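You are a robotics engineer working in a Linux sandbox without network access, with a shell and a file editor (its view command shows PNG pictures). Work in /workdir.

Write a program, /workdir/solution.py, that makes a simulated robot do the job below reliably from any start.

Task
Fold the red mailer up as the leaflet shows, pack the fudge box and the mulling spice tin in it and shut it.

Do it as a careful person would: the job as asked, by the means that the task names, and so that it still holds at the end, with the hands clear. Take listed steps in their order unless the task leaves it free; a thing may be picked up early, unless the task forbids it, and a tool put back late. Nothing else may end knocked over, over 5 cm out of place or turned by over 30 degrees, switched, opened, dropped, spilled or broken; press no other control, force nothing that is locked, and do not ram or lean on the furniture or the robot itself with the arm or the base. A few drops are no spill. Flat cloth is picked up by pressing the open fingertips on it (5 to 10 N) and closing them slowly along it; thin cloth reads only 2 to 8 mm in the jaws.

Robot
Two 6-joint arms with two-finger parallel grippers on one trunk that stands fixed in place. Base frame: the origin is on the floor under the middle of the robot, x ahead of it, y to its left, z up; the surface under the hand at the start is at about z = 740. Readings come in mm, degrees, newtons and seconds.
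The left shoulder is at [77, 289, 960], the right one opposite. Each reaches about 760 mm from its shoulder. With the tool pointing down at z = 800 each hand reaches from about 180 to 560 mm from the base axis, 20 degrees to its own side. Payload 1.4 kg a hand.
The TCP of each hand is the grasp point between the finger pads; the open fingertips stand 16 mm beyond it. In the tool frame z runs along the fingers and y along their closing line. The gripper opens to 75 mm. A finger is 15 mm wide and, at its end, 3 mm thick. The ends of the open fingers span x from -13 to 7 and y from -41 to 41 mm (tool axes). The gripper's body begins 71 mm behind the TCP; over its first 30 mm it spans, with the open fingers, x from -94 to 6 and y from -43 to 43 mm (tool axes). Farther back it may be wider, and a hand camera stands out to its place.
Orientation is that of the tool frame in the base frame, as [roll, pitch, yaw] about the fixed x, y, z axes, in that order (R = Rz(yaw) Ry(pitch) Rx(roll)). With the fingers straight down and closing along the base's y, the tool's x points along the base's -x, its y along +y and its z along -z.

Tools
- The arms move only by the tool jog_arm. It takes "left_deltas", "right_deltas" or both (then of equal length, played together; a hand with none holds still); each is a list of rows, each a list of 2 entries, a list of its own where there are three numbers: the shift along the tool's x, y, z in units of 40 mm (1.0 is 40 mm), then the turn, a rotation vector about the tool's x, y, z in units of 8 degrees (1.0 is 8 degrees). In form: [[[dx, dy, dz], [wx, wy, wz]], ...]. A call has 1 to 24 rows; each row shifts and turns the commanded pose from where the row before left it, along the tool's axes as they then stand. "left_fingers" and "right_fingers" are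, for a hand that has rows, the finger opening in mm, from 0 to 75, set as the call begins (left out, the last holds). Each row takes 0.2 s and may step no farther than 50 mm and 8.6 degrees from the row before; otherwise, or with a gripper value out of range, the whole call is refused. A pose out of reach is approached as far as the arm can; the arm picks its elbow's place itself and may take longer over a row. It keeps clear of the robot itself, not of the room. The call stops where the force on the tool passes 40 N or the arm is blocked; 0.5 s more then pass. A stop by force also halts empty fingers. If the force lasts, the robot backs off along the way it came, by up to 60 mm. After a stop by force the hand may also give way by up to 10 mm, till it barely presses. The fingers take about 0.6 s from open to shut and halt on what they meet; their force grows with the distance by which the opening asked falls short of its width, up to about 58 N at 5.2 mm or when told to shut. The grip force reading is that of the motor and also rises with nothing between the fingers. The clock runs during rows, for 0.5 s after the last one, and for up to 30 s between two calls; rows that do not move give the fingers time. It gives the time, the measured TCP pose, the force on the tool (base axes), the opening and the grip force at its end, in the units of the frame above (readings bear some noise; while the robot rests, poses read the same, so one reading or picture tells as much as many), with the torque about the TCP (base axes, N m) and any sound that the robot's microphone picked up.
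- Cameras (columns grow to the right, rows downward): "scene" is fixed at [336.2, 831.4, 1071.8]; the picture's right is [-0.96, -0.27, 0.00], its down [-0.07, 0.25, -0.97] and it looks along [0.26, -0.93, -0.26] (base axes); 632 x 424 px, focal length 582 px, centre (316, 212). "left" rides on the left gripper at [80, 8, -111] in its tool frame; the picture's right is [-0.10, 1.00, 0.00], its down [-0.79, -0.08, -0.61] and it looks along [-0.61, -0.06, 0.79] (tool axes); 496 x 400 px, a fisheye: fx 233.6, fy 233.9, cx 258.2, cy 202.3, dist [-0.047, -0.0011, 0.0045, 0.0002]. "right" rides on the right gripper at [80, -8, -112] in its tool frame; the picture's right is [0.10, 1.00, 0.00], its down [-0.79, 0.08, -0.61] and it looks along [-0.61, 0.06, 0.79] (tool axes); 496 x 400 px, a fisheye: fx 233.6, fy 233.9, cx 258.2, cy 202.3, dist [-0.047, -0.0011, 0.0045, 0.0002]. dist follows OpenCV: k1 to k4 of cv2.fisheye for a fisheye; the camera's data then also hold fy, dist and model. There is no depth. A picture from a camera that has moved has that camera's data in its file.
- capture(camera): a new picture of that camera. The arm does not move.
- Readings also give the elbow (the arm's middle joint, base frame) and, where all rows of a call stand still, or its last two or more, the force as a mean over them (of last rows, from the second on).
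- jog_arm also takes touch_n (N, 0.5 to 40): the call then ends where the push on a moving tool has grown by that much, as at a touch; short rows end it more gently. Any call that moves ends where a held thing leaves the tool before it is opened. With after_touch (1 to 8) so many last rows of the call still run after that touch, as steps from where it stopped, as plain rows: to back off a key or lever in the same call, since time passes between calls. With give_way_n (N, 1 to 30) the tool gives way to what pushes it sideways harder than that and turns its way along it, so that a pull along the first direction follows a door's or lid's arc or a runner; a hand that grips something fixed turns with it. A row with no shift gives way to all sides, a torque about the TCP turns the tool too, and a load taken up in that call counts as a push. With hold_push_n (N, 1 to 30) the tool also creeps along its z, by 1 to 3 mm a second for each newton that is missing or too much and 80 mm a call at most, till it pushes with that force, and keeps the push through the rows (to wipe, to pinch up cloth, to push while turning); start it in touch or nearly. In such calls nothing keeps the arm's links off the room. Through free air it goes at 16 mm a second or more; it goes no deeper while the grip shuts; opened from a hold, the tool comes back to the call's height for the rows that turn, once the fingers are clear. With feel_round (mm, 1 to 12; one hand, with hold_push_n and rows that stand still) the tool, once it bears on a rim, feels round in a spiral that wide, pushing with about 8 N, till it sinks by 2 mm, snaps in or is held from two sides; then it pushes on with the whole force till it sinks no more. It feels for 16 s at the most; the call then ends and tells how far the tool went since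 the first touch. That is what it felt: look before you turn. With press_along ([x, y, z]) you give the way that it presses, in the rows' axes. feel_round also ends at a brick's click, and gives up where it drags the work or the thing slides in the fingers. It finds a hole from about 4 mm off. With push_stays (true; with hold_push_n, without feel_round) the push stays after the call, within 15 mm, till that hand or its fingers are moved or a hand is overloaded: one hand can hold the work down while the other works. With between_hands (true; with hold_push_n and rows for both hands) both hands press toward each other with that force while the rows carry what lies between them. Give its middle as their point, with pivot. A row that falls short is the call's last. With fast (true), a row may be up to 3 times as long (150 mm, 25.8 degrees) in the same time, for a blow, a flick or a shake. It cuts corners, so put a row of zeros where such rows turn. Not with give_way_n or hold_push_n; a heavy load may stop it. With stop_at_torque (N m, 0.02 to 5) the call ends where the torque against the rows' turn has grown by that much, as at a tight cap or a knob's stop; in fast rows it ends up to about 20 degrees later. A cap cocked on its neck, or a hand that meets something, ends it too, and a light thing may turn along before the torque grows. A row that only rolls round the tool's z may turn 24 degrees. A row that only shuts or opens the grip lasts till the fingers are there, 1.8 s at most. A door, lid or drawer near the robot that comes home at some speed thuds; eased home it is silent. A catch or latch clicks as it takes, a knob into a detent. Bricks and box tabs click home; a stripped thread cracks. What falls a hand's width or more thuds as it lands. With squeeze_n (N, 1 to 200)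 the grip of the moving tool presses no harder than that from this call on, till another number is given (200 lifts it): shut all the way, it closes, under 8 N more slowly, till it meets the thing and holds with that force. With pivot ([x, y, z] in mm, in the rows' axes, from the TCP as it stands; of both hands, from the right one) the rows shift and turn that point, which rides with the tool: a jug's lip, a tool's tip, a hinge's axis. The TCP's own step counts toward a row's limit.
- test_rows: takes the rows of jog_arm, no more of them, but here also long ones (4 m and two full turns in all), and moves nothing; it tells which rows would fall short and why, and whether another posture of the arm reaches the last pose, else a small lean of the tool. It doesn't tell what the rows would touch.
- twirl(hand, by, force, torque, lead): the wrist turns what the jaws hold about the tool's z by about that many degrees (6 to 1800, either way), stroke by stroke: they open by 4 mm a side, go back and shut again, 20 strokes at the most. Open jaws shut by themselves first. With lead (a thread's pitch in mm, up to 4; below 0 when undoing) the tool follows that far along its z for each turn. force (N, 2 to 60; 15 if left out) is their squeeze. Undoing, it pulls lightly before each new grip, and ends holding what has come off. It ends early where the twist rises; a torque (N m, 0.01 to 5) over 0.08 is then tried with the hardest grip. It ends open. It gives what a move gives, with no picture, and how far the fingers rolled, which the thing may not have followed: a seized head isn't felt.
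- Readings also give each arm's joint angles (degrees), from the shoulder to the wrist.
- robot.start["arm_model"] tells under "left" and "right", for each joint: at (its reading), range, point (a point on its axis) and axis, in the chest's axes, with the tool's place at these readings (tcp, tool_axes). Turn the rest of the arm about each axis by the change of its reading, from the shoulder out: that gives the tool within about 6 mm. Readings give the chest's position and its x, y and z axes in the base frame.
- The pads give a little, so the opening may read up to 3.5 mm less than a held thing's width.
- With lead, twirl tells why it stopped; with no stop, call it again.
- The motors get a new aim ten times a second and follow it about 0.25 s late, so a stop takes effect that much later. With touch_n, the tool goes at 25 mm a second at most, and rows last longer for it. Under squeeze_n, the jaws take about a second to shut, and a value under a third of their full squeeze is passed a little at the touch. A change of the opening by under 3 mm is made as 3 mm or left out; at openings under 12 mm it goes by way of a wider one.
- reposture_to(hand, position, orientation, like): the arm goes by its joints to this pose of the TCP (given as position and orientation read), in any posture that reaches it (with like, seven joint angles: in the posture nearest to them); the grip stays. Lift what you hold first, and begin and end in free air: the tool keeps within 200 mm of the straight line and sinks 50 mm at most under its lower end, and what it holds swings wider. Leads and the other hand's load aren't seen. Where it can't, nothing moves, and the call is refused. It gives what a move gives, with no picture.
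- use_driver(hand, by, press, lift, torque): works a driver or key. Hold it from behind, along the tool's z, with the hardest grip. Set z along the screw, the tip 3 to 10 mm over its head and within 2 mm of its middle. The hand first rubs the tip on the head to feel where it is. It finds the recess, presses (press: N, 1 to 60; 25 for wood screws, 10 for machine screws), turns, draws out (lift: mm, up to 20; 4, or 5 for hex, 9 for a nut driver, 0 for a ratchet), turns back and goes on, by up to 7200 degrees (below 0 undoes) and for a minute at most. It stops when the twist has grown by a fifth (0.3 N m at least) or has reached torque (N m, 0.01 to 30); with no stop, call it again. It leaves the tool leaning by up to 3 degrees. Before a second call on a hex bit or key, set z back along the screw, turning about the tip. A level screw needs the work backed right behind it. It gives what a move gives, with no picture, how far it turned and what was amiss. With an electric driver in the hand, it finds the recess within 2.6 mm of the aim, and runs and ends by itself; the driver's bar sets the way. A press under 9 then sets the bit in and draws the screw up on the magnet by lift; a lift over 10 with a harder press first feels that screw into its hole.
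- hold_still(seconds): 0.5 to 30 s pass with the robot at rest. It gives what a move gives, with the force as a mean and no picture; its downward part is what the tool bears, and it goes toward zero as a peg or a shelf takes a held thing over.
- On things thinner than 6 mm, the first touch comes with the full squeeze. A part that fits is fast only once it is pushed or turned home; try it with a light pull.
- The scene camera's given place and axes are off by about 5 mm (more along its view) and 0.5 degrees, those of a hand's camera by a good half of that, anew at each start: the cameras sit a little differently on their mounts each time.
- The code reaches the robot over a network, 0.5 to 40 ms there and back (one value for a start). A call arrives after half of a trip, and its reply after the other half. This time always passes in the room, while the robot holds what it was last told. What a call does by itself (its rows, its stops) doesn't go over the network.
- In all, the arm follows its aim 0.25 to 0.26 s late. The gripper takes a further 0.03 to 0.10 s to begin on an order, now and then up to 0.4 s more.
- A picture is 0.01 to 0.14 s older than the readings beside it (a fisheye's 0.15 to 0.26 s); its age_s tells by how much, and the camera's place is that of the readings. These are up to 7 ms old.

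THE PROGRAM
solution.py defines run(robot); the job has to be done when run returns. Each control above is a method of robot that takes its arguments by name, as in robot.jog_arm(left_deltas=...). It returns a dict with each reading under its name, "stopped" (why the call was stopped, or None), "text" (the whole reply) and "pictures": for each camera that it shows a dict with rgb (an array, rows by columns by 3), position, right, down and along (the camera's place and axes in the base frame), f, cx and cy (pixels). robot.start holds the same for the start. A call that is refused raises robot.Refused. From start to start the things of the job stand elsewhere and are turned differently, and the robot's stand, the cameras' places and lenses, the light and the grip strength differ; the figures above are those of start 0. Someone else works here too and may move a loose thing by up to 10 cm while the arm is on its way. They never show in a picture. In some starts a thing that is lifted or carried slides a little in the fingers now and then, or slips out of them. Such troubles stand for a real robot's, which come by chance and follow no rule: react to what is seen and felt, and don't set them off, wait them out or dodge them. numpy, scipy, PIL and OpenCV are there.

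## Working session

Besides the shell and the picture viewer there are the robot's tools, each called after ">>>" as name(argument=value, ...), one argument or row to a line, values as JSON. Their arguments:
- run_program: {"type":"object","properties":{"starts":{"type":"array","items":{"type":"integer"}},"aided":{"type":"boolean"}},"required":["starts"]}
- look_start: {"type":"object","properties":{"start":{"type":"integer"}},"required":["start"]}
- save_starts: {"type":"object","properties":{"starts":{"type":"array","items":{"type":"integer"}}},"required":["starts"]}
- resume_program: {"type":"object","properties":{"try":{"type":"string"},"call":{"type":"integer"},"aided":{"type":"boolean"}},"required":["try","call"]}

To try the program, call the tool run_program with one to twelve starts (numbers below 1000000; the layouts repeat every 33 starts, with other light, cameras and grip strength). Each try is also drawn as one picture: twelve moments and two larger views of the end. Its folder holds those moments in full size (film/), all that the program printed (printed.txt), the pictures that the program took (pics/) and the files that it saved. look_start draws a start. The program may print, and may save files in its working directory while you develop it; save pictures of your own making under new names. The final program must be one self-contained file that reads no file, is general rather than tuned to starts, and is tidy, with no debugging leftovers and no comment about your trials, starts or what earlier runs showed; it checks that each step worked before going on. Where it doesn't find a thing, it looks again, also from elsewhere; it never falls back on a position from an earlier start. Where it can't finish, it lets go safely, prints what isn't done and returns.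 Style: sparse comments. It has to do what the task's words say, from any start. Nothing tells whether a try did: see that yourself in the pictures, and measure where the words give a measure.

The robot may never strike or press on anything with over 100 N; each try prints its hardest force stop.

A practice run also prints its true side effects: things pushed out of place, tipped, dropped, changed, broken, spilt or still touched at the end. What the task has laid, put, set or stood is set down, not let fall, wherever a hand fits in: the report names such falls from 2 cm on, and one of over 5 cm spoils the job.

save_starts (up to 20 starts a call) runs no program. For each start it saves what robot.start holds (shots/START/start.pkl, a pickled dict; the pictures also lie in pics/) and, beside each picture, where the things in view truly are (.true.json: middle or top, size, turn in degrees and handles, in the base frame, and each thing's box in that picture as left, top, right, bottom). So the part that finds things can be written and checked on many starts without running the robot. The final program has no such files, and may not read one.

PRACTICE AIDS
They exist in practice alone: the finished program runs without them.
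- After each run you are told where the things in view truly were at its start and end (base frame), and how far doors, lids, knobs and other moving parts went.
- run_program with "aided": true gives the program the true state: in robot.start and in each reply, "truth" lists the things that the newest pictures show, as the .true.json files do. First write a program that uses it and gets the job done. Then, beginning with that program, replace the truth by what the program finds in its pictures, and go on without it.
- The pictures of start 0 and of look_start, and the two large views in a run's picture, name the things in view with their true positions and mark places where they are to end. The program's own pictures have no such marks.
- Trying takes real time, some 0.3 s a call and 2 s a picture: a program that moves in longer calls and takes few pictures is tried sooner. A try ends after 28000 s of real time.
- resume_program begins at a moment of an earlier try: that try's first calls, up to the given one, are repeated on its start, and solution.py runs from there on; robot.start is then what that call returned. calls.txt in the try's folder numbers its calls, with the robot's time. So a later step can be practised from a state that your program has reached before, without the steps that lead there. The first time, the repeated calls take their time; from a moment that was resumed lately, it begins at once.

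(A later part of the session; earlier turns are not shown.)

View /workdir/dev/a.png

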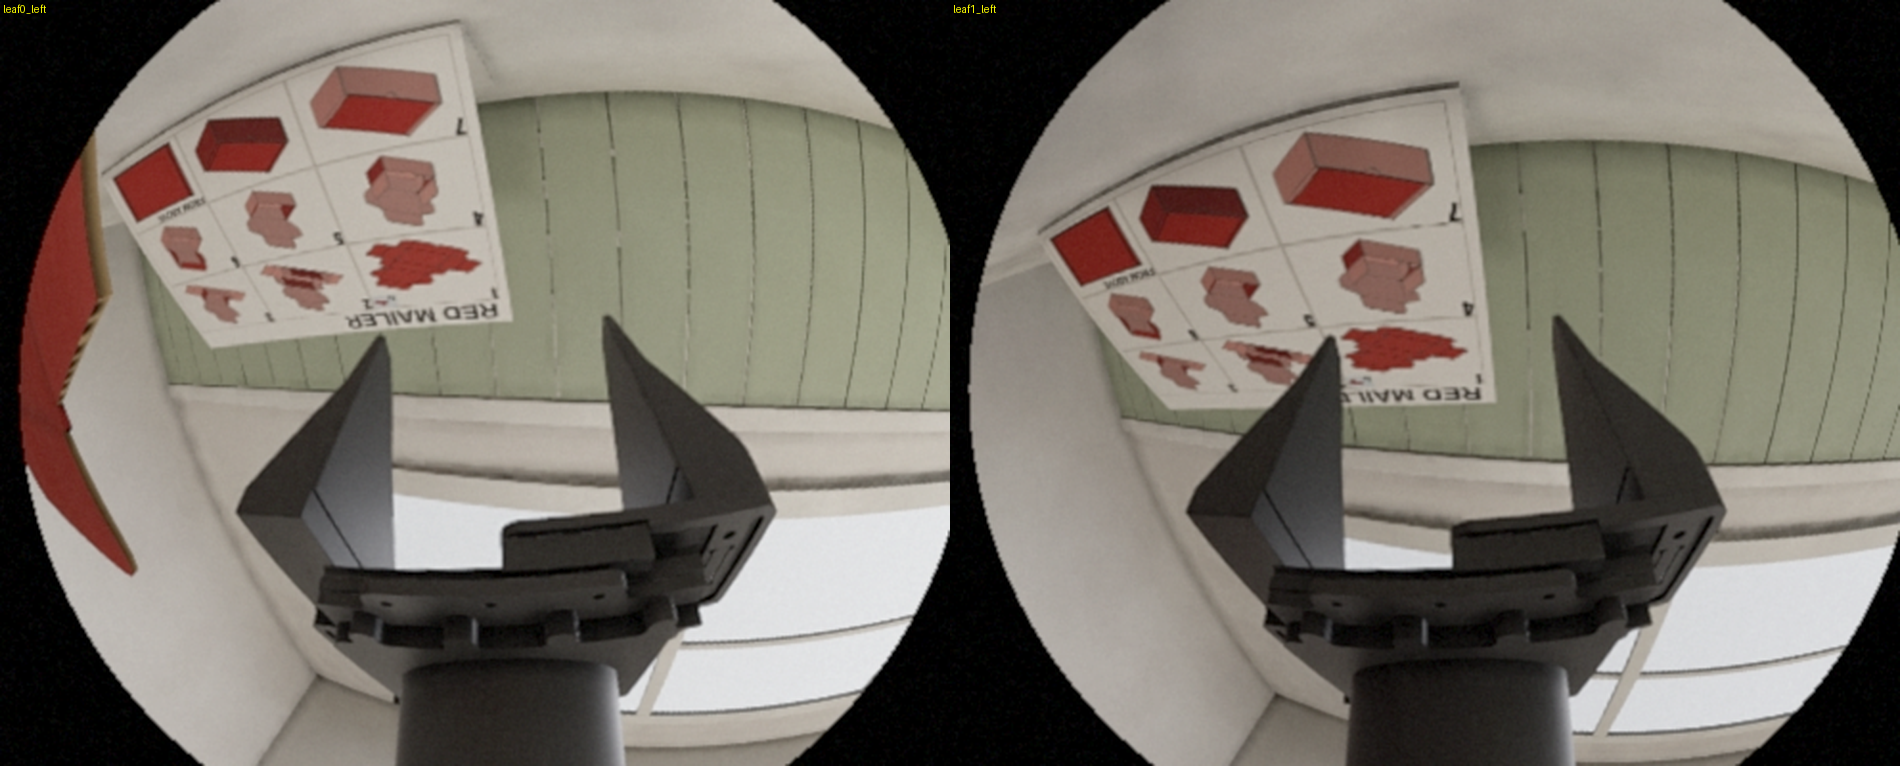

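```bash
cd /workdir; ls; wc -l src/*.py dev/*.py
```

```text
dev
pics
runs
shots
solution.py
src
start0
   429 src/a_core.py
    67 src/b_shapes.py
    56 src/c_mailer.py
   210 src/f_skills.py
    53 dev/dv.py
    11 dev/e1.py
     9 dev/e10.py
     8 dev/e11.py
     6 dev/e12.py
    11 dev/e13.py
    11 dev/e14.py
    13 dev/e15.py
     8 dev/e16.py
    11 dev/e17.py
    14 dev/e18.py
    12 dev/e19.py
    21 dev/e2.py
    16 dev/e20.py
    11 dev/e21.py
     9 dev/e22.py
     4 dev/e23.py
     9 dev/e24.py
     9 dev/e25.py
     7 dev/e26.py
    26 dev/e3.py
    16 dev/e4.py
    22 dev/e5.py
    19 dev/e6.py
     9 dev/e7.py
    35 dev/e8.py
     4 dev/e9.py
    30 dev/ex.py
    75 dev/flat.py
   126 dev/lib.py
    10 dev/mont.py
    62 dev/opt.py
    15 dev/p1.py
    14 dev/p2.py
     9 dev/p3.py
    23 dev/p4.py
    19 dev/p5.py
    19 dev/p6.py
    27 dev/p7.py
     9 dev/p8.py
    49 dev/pl.py
    64 dev/sides.py
     9 dev/t1.py
    27 dev/t2.py
    26 dev/t3.py
    21 dev/t4.py
    40 dev/t5.py
    14 dev/t6.py
    20 dev/t7.py
    16 dev/t8.py
    10 dev/t9.py
    18 dev/v.py
    44 dev/vis.py
    35 dev/walls.py
  1977 total
```

```bash
cd /workdir; cat src/a_core.py
```

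```text
import cv2
import numpy as np
from scipy.ndimage import map_coordinates
from scipy.optimize import least_squares
from scipy.spatial import ConvexHull
from scipy.spatial.transform import Rotation

HANDS = ('left', 'right')
SIDE = {'left': 1, 'right': -1}
OTHER = {'left': 'right', 'right': 'left'}
TABLE = 740.0
inv = np.linalg.inv
norm = np.linalg.norm


class Trouble(Exception):
    pass


# ---------------------------------------------------------------- geometry

def unit(v):
    v = np.asarray(v, float)
    return v / norm(v)


def pose(p=(0, 0, 0), R=None):
    M = np.eye(4)
    M[:3, 3] = p
    if R is not None:
        M[:3, :3] = R
    return M


def rot(axis, deg):
    c, s = np.cos(np.radians(deg)), np.sin(np.radians(deg))
    if axis == 'x':
        return np.array([[1, 0, 0], [0, c, -s], [0, s, c]])
    if axis == 'y':
        return np.array([[c, 0, s], [0, 1, 0], [-s, 0, c]])
    return np.array([[c, -s, 0], [s, c, 0], [0, 0, 1]])


def turn(v):
    return cv2.Rodrigues(np.radians(np.asarray(v, float)))[0]


def turn_of(R):
    return np.degrees(Rotation.from_matrix(R).as_rotvec())


def nudge(v):
    return pose(v[:3], turn(v[3:6]))


def gap(A, B):
    return np.r_[A[:3, :3].T @ (B[:3, 3] - A[:3, 3]), turn_of(A[:3, :3].T @ B[:3, :3])]


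def blend(A, B, t):
    return A @ nudge(gap(A, B) * t)


def apply(M, X):
    return np.asarray(X, float) @ M[:3, :3].T + M[:3, 3]


def planar(x, y, yaw):
    return pose([x, y, TABLE], rot('z', yaw))


def yaw_of(M):
    return np.degrees(np.arctan2(M[1, 0], M[0, 0]))


def wrap(a, period=360):
    return (a + period / 2) % period - period / 2


DOWN = np.diag([-1., 1., -1.])
TIP = (0, 0, 16)


def lean(azimuth, tilt, roll=0):
    """Fingers tilted from straight down toward the azimuth."""
    return rot('z', azimuth) @ rot('y', -tilt) @ DOWN @ rot('z', roll)


def facing(camera, azimuth=0, tilt=0):
    """The camera's side toward one azimuth, then the fingers tilted toward the other."""
    return lean(azimuth, tilt, azimuth + 180 - camera)


def put(p, R, point=TIP):
    """Tool pose that has the tool's point at p."""
    return pose(np.asarray(p, float) - R @ np.asarray(point, float), R)


# ---------------------------------------------------------------- kinematics

LOW = np.array([-148, -88, 2, -88, 2, -118.])
HIGH = np.array([173, 118, 175, 88, 178, 118.])
STIFFNESS = np.array([80, 80, 80, 10, 10, 10.])
UPPER, FORE, WRIST, HAND = 264.0, 252.2, 74.0, np.array([44, 0, 166.6])


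def links(h, q):
    """Points and axes of the six joints, and the TCP pose."""
    s = SIDE[h]
    R = rot('z', -s * q[0])
    a, b, c = np.radians([q[1], q[1] + q[2] - 13.76, q[1] + q[2] + q[3]])
    steps = np.array([[0, 0, 0], [20, 0, 0], [UPPER * np.sin(a), 0, UPPER * np.cos(a)],
                      [FORE * np.sin(b), 0, FORE * np.cos(b)], [WRIST * np.sin(c), 0, WRIST * np.cos(c)], [0, 0, 0]])
    points = np.array([60, 300 * s, 960.]) + np.cumsum(steps, 0) @ R.T
    P = R @ rot('y', np.degrees(c))
    H = P @ rot('x', -s * (q[4] - 90)) @ rot('z', -s * q[5])
    axes = np.array([[0, 0, -s], R[:, 1], R[:, 1], R[:, 1], -s * P[:, 0], -s * H[:, 2]])
    return points, axes, pose(points[5] + H @ HAND, H)


def forward(h, q):
    return links(h, q)[2]


def inverse(h, P):
    """Joint angles for a TCP pose, and how far they are from their limits."""
    s = SIDE[h]
    R = P[:3, :3]
    w = P[:3, 3] - R @ HAND - [60, 300 * s, 960.]
    yaw = np.degrees(np.arctan2(w[1], w[0]))
    z = R[:, 2] @ rot('z', yaw)
    pitch = np.degrees(np.arctan2(z[0], z[2])) % 360
    side = np.degrees(np.arcsin(np.clip(-z[1], -1, 1)))
    roll = yaw_of((rot('z', yaw) @ rot('y', pitch) @ rot('x', side)).T @ R)
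    out = np.hypot(w[0], w[1]) - 20 - WRIST * np.sin(np.radians(pitch))
    up = w[2] - WRIST * np.cos(np.radians(pitch))
    far = np.hypot(out, up)
    bend = np.arccos(np.clip((far ** 2 - UPPER ** 2 - FORE ** 2) / (2 * UPPER * FORE), -1, 1))
    q1 = np.degrees(np.arctan2(out, up) - np.arctan2(FORE * np.sin(bend), UPPER + FORE * np.cos(bend)))
    q2 = np.degrees(bend) + 13.76
    q = np.array([-s * yaw, q1, q2, pitch - q1 - q2, 90 - s * side, -s * roll])
    return q, min((q - LOW).min(), (HIGH - q).min(), (UPPER + FORE - far) / 2)


def torques(h, q, force, point=TIP):
    points, axes, P = links(h, q)
    return (np.cross(apply(P, point) - points, force) * axes).sum(1) / 1000


def weight_torques(h, q):
    points, axes, P = links(h, q)
    masses = ((1.2, points[1:3].mean(0), 2), (1.0, points[2:4].mean(0), 3), (1.3, apply(P, [-44, 0, -130]), 6))
    tau = np.zeros(6)
    for m, c, n in masses:
        d = c - points[:n]
        tau[:n] += 0.00981 * m * (d[:, 0] * axes[:n, 1] - d[:, 1] * axes[:n, 0])
    return tau


# ---------------------------------------------------------------- cameras

def camera_pose(pic):
    U, _, V = np.linalg.svd(np.column_stack([pic['right'], pic['down'], pic['along']]))
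    return pose(pic['position'], U @ V)


def distort(t, k):
    return 1 + t * t * (k[0] + t * t * (k[1] + t * t * (k[2] + t * t * k[3])))


def project(pic, C, X):
    Y = (np.asarray(X, float) - C[:3, 3]) @ C[:3, :3]
    if 'dist' in pic:
        r = np.hypot(Y[..., 0], Y[..., 1]) + 1e-9
        t = np.minimum(np.arctan2(r, Y[..., 2]), 1.6)
        k = t * distort(t, pic['dist']) / r
    else:
        k = 1 / np.maximum(Y[..., 2], 1e-3)
    return np.stack([pic['cx'] + pic['f'] * k * Y[..., 0], pic['cy'] + pic.get('fy', pic['f']) * k * Y[..., 1]], -1)


def rays(pic, C, uv):
    uv = np.asarray(uv, float)
    x, y = (uv[..., 0] - pic['cx']) / pic['f'], (uv[..., 1] - pic['cy']) / pic.get('fy', pic['f'])
    d = np.hypot(x, y) + 1e-9
    t = np.arctan(d)
    if 'dist' in pic:
        for _ in range(8):
            t = d / distort(t, pic['dist'])
    return np.stack([np.sin(t) * x / d, np.sin(t) * y / d, np.cos(t)], -1) @ C[:3, :3].T


def on_plane(pic, C, uv, z):
    v = rays(pic, C, uv)
    return C[:3, 3] + v * ((z - C[2, 3]) / v[..., 2])[..., None]


def sample(img, uv):
    return map_coordinates(img, [uv[..., 1], uv[..., 0]], order=1, mode='constant', cval=0)


def fingertip_pixel(pic, guess):
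    x0, y0 = int(guess[0]) - 20, int(guess[1]) - 20
    w = cv2.resize(pic['rgb'][y0:y0 + 50, x0:x0 + 40, 0].astype(np.float32), None, fx=4, fy=4,
                   interpolation=cv2.INTER_CUBIC)
    labels = cv2.connectedComponents((w < np.percentile(w[150:], 15) + 35).astype(np.uint8))[1]
    ys, xs = np.nonzero(labels == np.bincount(labels[-8:].ravel(), minlength=2)[1:].argmax() + 1)
    if not len(ys) or ys.min() < 25 or ys.min() > 150:
        return None
    y, x = ys.min(), xs[ys <= ys.min() + 1].mean()
    column = w[:, int(x)]
    light, dark = np.median(column[y - 24:y - 10]), np.median(column[y + 4:y + 14])
    y += 6
    while y > 0 and column[y] < (light + dark) / 2:
        y -= 1
    return np.array([x0 + (x + .5) / 4 - .5, y0 + (y + 1) / 4 - .5]) if light - dark > 45 else None


# ---------------------------------------------------------------- arms

# Joint offsets, camera on its mount, shoulder mount, give of the joints under load, backlash.
CAL_MEAN = np.r_[np.zeros(12), 3, 0, 0, 0, -.9, 0, .15, .06, .02, .3, .5, .3, .08, 0, 0, .15, .08, .1]
CAL_SPREAD = np.r_[1, 1.2, 1.2, 2.5, 2.5, 2.5, .4, .4, .8, .35, .35, .35, 10, 6, 3, .4, .7, .4,
                   .02, .03, .03, .15, .2, .02, .01, .01, .01, .08, .08, .01]


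class Arm:
    """Relates the motors' readings to where the hand truly is."""

    def __init__(self, h, start):
        self.h = h
        self.cal = CAL_MEAN.copy()
        self.read(start)
        self.aim = self.reading.copy()
        self.goal = self.pose()
        self.mount = inv(self.reading) @ camera_pose(start['pictures'][h])
        self.given_mount = self.mount.copy()
        self.tips = []
        self.drag = np.array([[.27, .85, .55, .5, .5, .45]] * 2)
        self.load = np.zeros(6)
        self.push = (np.zeros(3), TIP)
        self.fingers = 75

    def read(self, reply):
        h = self.h
        self.reading = pose(reply[h + '_position'],
                            Rotation.from_euler('xyz', reply[h + '_orientation'], degrees=True).as_matrix())
        self.q = inverse(h, self.reading)[0]
        self.width, self.grip = reply[h + '_width'], reply[h + '_grip_force']
        self.force = np.array(reply.get(h + '_mean force', reply[h + '_wrist_force']), float)

    def pose(self, q=None, cal=None, load=0):
        q = self.q if q is None else q
        c = self.cal if cal is None else cal
        tau = weight_torques(self.h, q) - load
        P = forward(self.h, q + c[:6] + c[18:24] * tau + c[24:30] * np.tanh(tau / .1))
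        shoulder = np.array([60, 300 * SIDE[self.h], 920.])
        return pose(shoulder + c[12:15], turn(c[15:18])) @ pose(-shoulder) @ P

    def now(self):
        return self.pose(load=self.load)

    def miss(self, point=TIP):
        return apply(self.goal, point) - apply(self.now(), point)

    def camera(self, q=None, cal=None, load=None):
        c = self.cal if cal is None else cal
        return self.pose(q, c, self.load if load is None else load) @ self.mount @ nudge(c[6:12])

    def solve(self, P, load=0):
        Q = P
        for _ in range(3):
            q, margin = inverse(self.h, Q)
            Q = forward(self.h, q) @ inv(self.pose(q, load=load)) @ P
        return inverse(self.h, Q)

    def sight_tips(self, pic):
        """The open fingertips in the picture fix the camera's place on its mount."""
        X = np.array([[5.2, s * (self.width / 2 + 1.8), 16] for s in (-1, 1)])
        seen = [fingertip_pixel(pic, u) for u in project(pic, self.given_mount, X)]
        if self.width < 70 or any(u is None for u in seen):
            return
        fit = least_squares(lambda v: np.r_[(project(pic, pose(v) @ self.given_mount, X) - seen).ravel(), v / 8],
                            np.zeros(3))
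        if fit.cost < 2:
            self.tips.append(fit.x)
            self.mount = pose(np.median(self.tips, 0)) @ self.given_mount


class Hands:
    """Moves both arms along true poses, making up for the joints' friction and softness."""

    def __init__(self, robot):
        self.robot = robot
        self.arm = {h: Arm(h, robot.start) for h in HANDS}
        self.reply = robot.start
        self.sounds = []

    def take(self, reply):
        self.reply = reply
        for arm in self.arm.values():
            arm.read(reply)
        return reply

    def picture(self, name):
        pic = dict(self.robot.capture(camera=name)['pictures'][name])
        pic['name'] = name
        if name in HANDS:
            arm = self.arm[name]
            pic.update(q=arm.q.copy(), load=arm.load.copy(), width=arm.width)
        return pic

    def move(self, left=None, right=None, force=None, fingers=None, step=30, spin=7, wait=1, **options):
        """left, right: a pose or a list of them. force: {hand: (force or one per pose, tool point)} to exert."""
        ways = {h: list(w) if isinstance(w, list) else [w] for h, w in zip(HANDS, (left, right)) if w is not None}
        force = force or {}
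        for h in force:
            ways.setdefault(h, [self.arm[h].goal])
        count = max(map(len, ways.values()))
        ways = {h: [self.arm[h].goal] + w + w[-1:] * (count - len(w)) for h, w in ways.items()}
        poses, marks = {h: [] for h in ways}, []
        for i in range(count):
            gaps = [gap(w[i], w[i + 1]) for w in ways.values()]
            n = max(1, int(np.ceil(max(max(norm(g[:3]) / step, norm(g[3:]) / spin) for g in gaps) - 1e-6)))
            marks += [i - 1 + (j + 1) / n for j in range(n)]
            for h, w in ways.items():
                poses[h] += [blend(w[i], w[i + 1], (j + 1) / n) for j in range(n)]
        aims, heading = {}, {}
        for h in poses:
            pushes, point = force.get(h, (np.zeros(3), TIP))
            pushes = np.atleast_2d(pushes)
            pushes = np.column_stack([np.interp(marks, range(len(pushes)), f) for f in pushes.T])
            aims[h], heading[h] = self.aims_for(h, poses[h], pushes, point)
        if not self.send(aims, wait, fingers or {}, options):
            return False
        for h in poses:
            arm = self.arm[h]
            arm.goal = poses[h][-1]
            if not arm.load.any():
                lag = (inverse(h, arm.aim)[0] - arm.q) * heading[h]
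                for j in np.nonzero(heading[h] * (lag < 2.5))[0]:
                    k = int(heading[h][j] > 0)
                    arm.drag[k, j] += .6 * (np.clip(lag[j], .1, 1.6) - arm.drag[k, j])
        return True

    def grip(self, h, opening, wait=4, **options):
        """Sets the fingers while the arm keeps its aim."""
        return self.send({h: [self.arm[h].aim]}, wait, {h: opening}, options)

    def aims_for(self, h, poses, pushes, point):
        arm = self.arm[h]
        q_at, aims, heading = arm.q.copy(), [], np.zeros(6)
        for P, push in zip(poses, pushes):
            q, margin = arm.solve(P)
            load = torques(h, q, push, point)
            if load.any():
                q, margin = arm.solve(P, load)
            if margin < -3:
                raise Trouble('a pose is out of the %s arm\'s reach' % h)
            moving = np.abs(q - q_at) > .08
            heading = np.sign(q - q_at) * moving
            q_at = np.where(moving, q, q_at)
            q = q + heading * np.where(heading > 0, arm.drag[1], arm.drag[0]) + np.degrees(load / STIFFNESS)
            q = np.clip(q, LOW + .5, HIGH - .5)
            q[2] = max(q[2], 17)
            aims.append(forward(h, q))
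        arm.load, arm.push = load, (push, point)
        return aims, heading

    def send(self, aims, wait, fingers, options):
        for h, opening in fingers.items():
            options[h + '_fingers'] = self.arm[h].fingers = float(np.clip(opening, 0, 75))
            aims.setdefault(h, [self.arm[h].aim] * len(next(iter(aims.values()))))
        rows = {h: [] for h in aims}
        last = {h: self.arm[h].aim for h in aims}
        for i in range(len(next(iter(aims.values())))):
            gaps = [gap(last[h], aims[h][i]) for h in aims]
            n = int(np.ceil(max(max(norm(g[:3]) / 48, norm(g[3:]) / 8.4, 1e-6) for g in gaps)))
            for h in aims:
                rows[h] += [blend(last[h], aims[h][i], (j + 1) / n) for j in range(n)]
                last[h] = aims[h][i]
        rows = {h: r + r[-1:] * wait for h, r in rows.items()}
        for first in range(0, len(next(iter(rows.values()))), 24):
            for h in rows:
                arm, deltas = self.arm[h], []
                for P in rows[h][first:first + 24]:
                    g = gap(arm.aim, P)
                    deltas.append([(g[:3] / 40).tolist(), (g[3:] / 8).tolist()])
                    arm.aim = P
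                options[h + '_deltas'] = deltas
            reply = self.take(self.robot.jog_arm(**options))
            short = [h for h in rows if h + ' hand out of reach' in reply['text']]
            for h in HANDS if reply['stopped'] else short:
                self.restart(h, h in short)
            if reply['stopped'] or short:
                return False
        return True

    def restart(self, h, unsure):
        """After a call that was cut short the aim is where the arm stands."""
        arm = self.arm[h]
        arm.aim, arm.load, arm.push = arm.reading.copy(), np.zeros(6), (np.zeros(3), TIP)
        if unsure:
            try:
                self.take(self.robot.reposture_to(hand=h, position=self.reply[h + '_position'],
                                                  orientation=self.reply[h + '_orientation']))
            except self.robot.Refused:
                pass
        arm.goal = arm.now()

    def settle(self, *hands, within=1.0, point=TIP):
        """Repeats the last goal till the fingertips are there."""
        for _ in range(4):
            off = [h for h in hands if norm(self.arm[h].miss(point)) > within]
            if not off or not self.move(**{h: self.arm[h].goal for h in off}, wait=0):
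                break

    def insist(self, h, along, point=TIP, within=1.0, most=14, tries=4):
        """Pushes harder or less along these directions till the fingertip is at its goal."""
        arm, along = self.arm[h], np.atleast_2d(along)
        for _ in range(tries):
            miss = along @ arm.miss(point)
            if norm(miss) < within:
                return True
            J = np.array([torques(h, arm.q, d, point) for d in along])
            push = arm.push[0] + np.linalg.solve(1000 * (J / STIFFNESS) @ J.T, miss) @ along
            if not self.move(force={h: (push * min(1, most / norm(push)), point)}):
                return False
        return norm(along @ arm.miss(point)) < 2 * within
```

```bash
cd /workdir; cat src/b_shapes.py src/c_mailer.py src/f_skills.py
```

```text
# ---------------------------------------------------------------- the robot's bulk

def hull(points):
    h = ConvexHull(points)
    return np.asarray(points, float)[h.vertices], np.unique(h.equations.round(6), axis=0)


def block(lo, hi):
    return [[x, y, z] for x in (lo[0], hi[0]) for y in (lo[1], hi[1]) for z in (lo[2], hi[2])]


def prism(x, z0, z1, r):
    return [[x + r * np.cos(a), r * np.sin(a), z] for a in np.arange(8) * np.pi / 4 for z in (z0, z1)]


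FINGER = np.array([[x, y, z] for x, z, t in ((6, 16, 3), (-6, 16, 3), (-20, 0, 5), (-45, -28, 8), (6, -45, 23), (6, -60, 23),
                                             (-45, -60, 23)) for y in (0, t)], float)
FINGER_HULLS = {s: hull(FINGER * [1, s, 1]) for s in (-1, 1)}
BODY_HULLS = [hull(p) for p in (
    block((-94, -43, -90), (6, 43, -60)), block((-97, -43, -60), (-45, 43, -48)), prism(-44, -90, -195, 31),
    block((-15, -14, -126), (75, 14, -112)), block((72, -22, -135), (104, 22, -103)))]


def hand_hulls(opening):
    parts = []
    for s, (corners, planes) in FINGER_HULLS.items():
        shift = np.array([0, s * opening / 2, 0])
        parts.append((corners + shift, np.c_[planes[:, :3], planes[:, 3] - planes[:, :3] @ shift]))
    return parts + BODY_HULLS


def arm_balls(h, q, opening):
    """Centres and radii of balls that cover the arm, from the shoulder out."""
    points, axes, P = links(h, q)
    out = SIDE[h] * axes[4]
    along = lambda a, b, n, r: np.c_[np.linspace(a, b, n), np.full(n, r)]
    w = opening / 2
    hand = np.array([[-44, 0, -166, 33], [-44, 0, -135, 31], [-44, 0, -105, 31], [10, 0, -119, 12], [35, 0, -119, 12],
                     [60, 0, -119, 12], [88, 0, -119, 22]]
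                    + [[x, y, -75, 30] for x in (-18, -70) for y in (-22, 22)]
                    + [[x, s * (w + y), z, r] for s in (-1, 1)
                       for x, y, z, r in ((-10, 8, -42, 20), (-40, 5, -45, 18), (-8, 3, -14, 15), (0, 2, 8, 8))], float)
    hand[:, :3] = apply(P, hand[:, :3])
    return np.r_[along(points[1], points[2], 6, 42), along(points[2], points[3], 7, 36),
                 along(points[3] + 45 * out, points[4] + 78 * out, 3, 35), hand]


def ball_gap(a, b):
    return (norm(a[:, None, :3] - b[None, :, :3], axis=2) - a[:, None, 3] - b[None, :, 3]).min()


def stand_gap(h, balls):
    """Room to the robot's platform, its pole and the arm's own upper part."""
    b = balls[9:]
    d = np.maximum(np.abs(b[:, :3] - [30, 0, 812]) - [138, 405, 48], 0)
    own = np.r_[balls[:9], [[60, 300 * SIDE[h], z, 45] for z in (880, 920, 960)]]
    return min((norm(d, axis=1) - b[:, 3]).min(), (np.hypot(b[:, 0] + 32, b[:, 1]) - b[:, 3] - 35).min(),
               ball_gap(own, balls[16:]))


def hull_gaps(P, opening, points):
    """Distance of each point from the fingers and from the hand's body."""
    X = apply(inv(P), points)
    d = np.array([(X @ planes[:, :3].T + planes[:, 3]).max(1) for _, planes in hand_hulls(opening)])
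    return d[:2].min(0), d[2:].min(0)


# ---------------------------------------------------------------- the mailer
# Its frame: x to the right, y toward the lid, z up from the table. Outlines are those of the flat blank.

OUT = {'left': -1, 'right': 1}


def both_sides(half):
    return half + [(-x, y) for x, y in half[::-1]]


PANELS = {  # parent, a point on the crease, the way out from it, outline
    'base': (None, (0, 0), (0, 0), both_sides([(93.3, -56.5), (93.3, 56.5)])),
    'front wall': ('base', (0, -56.5), (0, -1), both_sides([(0, -109), (8, -112), (11, -120), (90, -120), (90, -56.5)])),
    'back wall': ('base', (0, 56.5), (0, 1), both_sides([(90, 56.5), (90, 119.4)])),
    'lid': ('back wall', (0, 119.4), (0, 1), both_sides([(82, 119.4), (82, 229)])),
    'tuck flap': ('lid', (0, 229), (0, 1), both_sides([(77, 229), (77, 266), (72, 279), (59, 284)]))}
EAR = [(90, 61), (141, 61), (141, 103.5), (116, 116.5), (90, 116.5)]
for _side, _s in OUT.items():
    for _name, _parent, _x, _outline in (
            ('front ear', 'front wall', 90, [(x, -y) for x, y in EAR[::-1]]),
            ('back ear', 'back wall', 90, EAR),
            ('outer wall', 'base', 93.3, [(93.3, -58), (156.3, -58), (156.3, 58), (93.3, 58)]),
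            ('wall top', _side + ' outer wall', 156.3, [(156.3, -53), (163.1, -52.5), (163.1, 52.5), (156.3, 53)]),
            ('inner wall', _side + ' wall top', 163.1, [(163.1, -52.5), (223.5, -51), (223.5, 51), (163.1, 52.5)]),
            ('lid wing', 'lid', 82, [(82, 122), (100, 127), (120, 146), (134, 170), (134, 203), (82, 221)])):
        PANELS[_side + ' ' + _name] = (_parent, (_s * _x, 0), (_s, 0), [(_s * x, y) for x, y in _outline[::_s]])


def dots(outline, spacing=7):
    corners = np.array(outline, float)
    rim = [np.linspace(a, b, int(norm(b - a) / 4) + 2)[:-1] for a, b in zip(corners, np.roll(corners, -1, 0))]
    lo, hi = corners.min(0), corners.max(0)
    inside = [(x, y) for x in np.arange(lo[0], hi[0], spacing) for y in np.arange(lo[1], hi[1], spacing)
              if cv2.pointPolygonTest(corners.astype(np.float32), (x, y), True) > 2]
    flat = np.vstack(rim + [np.reshape(inside, (-1, 2))])
    return np.c_[flat, np.full(len(flat), 1.5)]


DOTS = {name: dots(panel[3]) for name, panel in PANELS.items()}


def frames(angles):
    """Where each panel of the flat blank is when the creases stand at these angles."""
    F = {'base': np.eye(4)}
    for name, (parent, at, out, _) in PANELS.items():
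        if parent:
            R = turn(np.array([out[1], -out[0], 0.]) * angles.get(name, 0))
            at = np.array([*at, 1.5])
            F[name] = F[parent] @ pose(at - R @ at, R)
    return F


def card_dots(angles, without=()):
    return np.vstack([apply(M, DOTS[name]) for name, M in frames(angles).items() if name not in without])


# ---------------------------------------------------------------- folding

UP = np.array([0, 0, 1.])


REST = {h: pose([290, 370 * SIDE[h], 930], DOWN) for h in HANDS}


def raised(P, dz):
    return pose([0, 0, dz]) @ P


def crease_moment(length, angle, rest=0):
    """N mm with which a crease of this length resists."""
    return length / 30 * np.clip(angle - rest, 0, 12 + .4 * max(angle - 12, 0))


def touching(R, opening, tip, panel, M, spot, back_off=True):
    """Hand pose with the fingertip on the panel's outer face at the spot, or its side on the panel's edge."""
    normal = M[:3, 2]
    P = put(apply(M, [*spot, 0]), R, tip)
    card = apply(M, DOTS[panel])
    for d in np.arange(0, 30, .5):
        if hull_gaps(pose(-d * normal) @ P, opening, card)[0].min() > 1:
            break
    return pose(-d * normal) @ P


def tilted(camera, x=0, y=0):
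    """The camera's side toward an azimuth, the fingers tilted by so many degrees toward x and y."""
    return facing(camera, np.degrees(np.arctan2(y, x)), np.hypot(x, y))


def on_panel(name, angle, point, **others):
    """A point of the flat blank when this panel stands at the angle, and the way into its outer face."""
    M = frames({name: angle, **{k.replace('_', ' '): v for k, v in others.items()}})[name]
    return apply(M, point), M[:3, 2]


DRAG_SPOTS = [(s * x, y) for s in (-1, 1) for x, y in ((114, -86), (114, 86), (106, 185))]


def stroke(h, points, camera):
    """Poses that take the fingertip through these points, as far as the arm has room."""
    poses, balls = [], []
    for p in points:
        d = p[:2] - [60, 300 * SIDE[h]]
        azimuth = np.degrees(np.arctan2(d[1], d[0]))
        P = put(p, facing(azimuth + 180 + camera, azimuth, np.clip((norm(d) - 420) / 3.5, 0, 40)))
        q, margin = inverse(h, P)
        b = arm_balls(h, q, 0)
        if margin < 8 or stand_gap(h, b) < 15:
            break
        poses.append(P)
        balls.append(b)
    return poses, balls


class Folder:
    def __init__(self, hands, B):
        self.hands, self.B, self.angles = hands, B, {}
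        self.things = np.zeros((0, 3))

    def obstacles(self):
        return np.r_[apply(self.B, card_dots(self.angles)), self.things]

    def room(self, h, P, opening, points, other=True):
        """Least room, in mm or degrees, that the arm has in this pose."""
        arm, mate = self.hands.arm[h], self.hands.arm[OTHER[h]]
        q, margin = inverse(h, P)
        balls = arm_balls(h, q, opening)
        gaps = [3 * margin, stand_gap(h, balls) + 8, min(apply(P, c)[:, 2].min() for c, _ in hand_hulls(opening)) - TABLE]
        if other:
            gaps.append(ball_gap(balls, arm_balls(mate.h, mate.q, mate.width)) + 4)
        near = points[norm(points - apply(P, [0, 0, -90]), axis=1) < 190]
        if len(near):
            gaps.append(np.min(hull_gaps(P, opening, near)))
        few = points[::6]
        return min(min(gaps), ball_gap(balls[6:16], np.c_[few, np.zeros(len(few))]))

    def travel(self, h, goal, opening=None, want=18):
        """Takes the hand through free air to a pose in the base frame."""
        arm, points = self.hands.arm[h], self.obstacles()
        start, wide = arm.goal, max(arm.width, opening or 0)
        want = min(want, min(self.room(h, P, wide, points) for P in (start, goal)) - 2)

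        def through(*poses):
            qs = [inverse(h, P)[0] for P in poses]
            way = []
            for a, b, P, Q in zip(qs, qs[1:], poses, poses[1:]):
                n = int(max(norm(gap(P, Q)[:3]) / 35, np.abs(b - a).max() / 7)) + 1
                for t in np.arange(1, n + 1) / n:
                    J = forward(h, a + (b - a) * t)
                    J[:3, 3] += apply(P, TIP) * (1 - t) + apply(Q, TIP) * t - apply(J, TIP)
                    way.append(J if t < 1 else Q)
            return way

        lift = lambda P, z: raised(P, max(0, TABLE + z - P[2, 3]))
        back = lambda P: P @ pose([0, 0, -70])
        rest = REST[h]
        routes = [(), *((lift(start, z), lift(goal, z)) for z in (110, 190)), (back(start), back(goal)),
                  *((lift(back(start), z), lift(back(goal), z)) for z in (150, 290)),
                  (lift(start, 150), rest, lift(goal, 150)), (back(start), rest, back(goal)),
                  (lift(start, 290), raised(rest, 80), lift(goal, 290))]
        best = (-np.inf, None)
        for route in routes:
            way, least = through(start, *route, goal), np.inf
            for P in way:
                least = min(least, self.room(h, P, wide, points))
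                if least <= best[0]:
                    break
            best = max(best, (least, way), key=lambda b: b[0])
            if least >= want:
                break
        if best[0] < want - 2: say('travel', h, 'room', round(best[0]), 'want', round(want))
        if best[0] < min(want, 0) - 8:
            raise Trouble('no clear way for the %s hand' % h)
        fingers = {} if opening is None else {h: opening}
        return self.hands.move(**{h: best[1]}, fingers=fingers, step=45, spin=8.3, squeeze_n=200)

    def reach(self, h, P, opening=None):
        return self.travel(h, self.B @ P, opening)

    def rest(self, h):
        return self.travel(h, REST[h])

    def go(self, h, poses, force=None, point=TIP, opening=None, **options):
        """Moves one hand; poses and forces are in the mailer's frame."""
        poses = [self.B @ P for P in (poses if isinstance(poses, list) else [poses])]
        if force is not None:
            options['force'] = {h: (np.asarray(force, float) @ self.B[:3, :3].T, point)}
        if opening is not None:
            options['fingers'] = {h: opening}
        return self.hands.move(**{h: poses}, **options)

    def at(self, h):
        return inv(self.B) @ self.hands.arm[h].now()

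    def hold(self, h, spot, R, opening=60, newtons=16):
        """Presses the base down with both fingertips."""
        P = put([*spot, 3 + 6 * abs(R[2, 0])], R)
        self.reach(h, raised(P, 20), opening)
        self.go(h, raised(P, 8), wait=0)
        self.go(h, raised(P, -1), step=5, wait=0)
        self.go(h, P, force=-newtons * UP)

    def unhold(self, h, clear=70):
        P = inv(self.B) @ self.hands.arm[h].goal
        self.go(h, [raised(P, 4), raised(P, clear)], wait=0)

    def pinch_up(self, h, spot, out, sideways, roll, press=18, squeeze=14):
        """Stands one fingertip on the spot, pinches the flap's edge with the other and rolls it up."""
        arm, out = self.hands.arm[h], unit([*out, 0])
        crease = np.cross(out, UP)
        R = turn(out * sideways) @ facing(180 if out[1] else -90)
        standing = lambda width: (0, -np.sign(R[:, 1] @ out) * width / 2, 16)
        rolled = lambda p, a, width=75: put(p, turn(crease * a) @ R, standing(width))
        p = np.array([*spot, 3 + abs(sideways) / 10])
        self.reach(h, rolled(p + 35 * UP, -2.8), 75)
        self.go(h, rolled(p + 10 * UP, -2.8), wait=2)
        self.hands.settle(h)
        self.go(h, rolled(p - 2 * UP, -2.8), step=5, wait=0)
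        self.go(h, rolled(p, -2.8), force=-press * UP, point=standing(75))
        self.hands.grip(h, 0, wait=8, squeeze_n=squeeze)
        tip = standing(arm.width)
        show(self.hands,'pinched',self.B,[h],tip)
        p[:2] = apply(self.at(h), tip)[:2]
        self.go(h, [rolled(p, a, arm.width) for a in np.linspace(3, roll, 7)], force=-press * UP, point=tip, spin=8, wait=0)
        show(self.hands,'rolled',self.B,[h],tip)
        self.go(h, [raised(self.at(h), z) for z in (8, 20, 45)], opening=75, step=30, wait=0)

    def drag(self, goal, press=8, step=15):
        """Drags the flat blank toward a pose under one or two fingertips."""
        hands, B = self.hands, self.B
        about, by = np.array([0, 45, 3.]), wrap(yaw_of(goal) - yaw_of(B))
        shift = apply(goal, about) - apply(B, about)
        count = int(max(norm(shift) / 25, abs(by) / 8)) + 1
        course = [pose(apply(B, about) + shift * t, rot('z', by * t)) @ pose(-apply(B, about)) @ B
                  for t in np.arange(count + 1) / count]
        ways = {h: [] for h in HANDS}
        for h in HANDS:
            for spot in DRAG_SPOTS:
                options = [stroke(h, [apply(M, (*spot, 3)) for M in course], a) for a in (0, -50, 50, -100, 100)]
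                poses, balls = max(options, key=lambda o: len(o[0]))
                if len(poses) > 1:
                    ways[h].append((np.array(spot), poses, balls))
        plans = []
        for a, left, left_balls in ways['left']:
            for b, right, right_balls in ways['right']:
                n = 0
                while n < min(len(left), len(right)) and norm(a - b) > 200 and ball_gap(left_balls[n], right_balls[n]) > 30:
                    n += 1
                if n > 1:
                    plans.append((n + norm(a - b) / 1000, dict(left=left[:n], right=right[:n]), a, b))
        if not plans:
            raise Trouble('the blank cannot be moved')
        _, way, a, b = max(plans, key=lambda plan: plan[0])
        say('drag', a, b, len(way['left']), 'of', count + 1)
        for h in way:
            self.travel(h, raised(way[h][0], 25), 0)
        hands.move(**{h: [raised(w[0], 8), raised(w[0], -1)] for h, w in way.items()}, step=7, wait=0)
        hands.move(force={h: (-press * UP, TIP) for h in way})
        pushes = {h: (press * (.55 * np.array([unit(apply(Q, TIP) - apply(P, TIP)) for P, Q in zip(w, w[1:])]) - UP), TIP)
                  for h, w in way.items()}
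        hands.move(**{h: w[1:] for h, w in way.items()}, force=pushes, step=step)
        self.B = course[len(way['left']) - 1]
        show(hands, 'dragged', self.B)
        hands.move(**{h: [raised(hands.arm[h].now(), z) for z in (3, 40)] for h in way})
```

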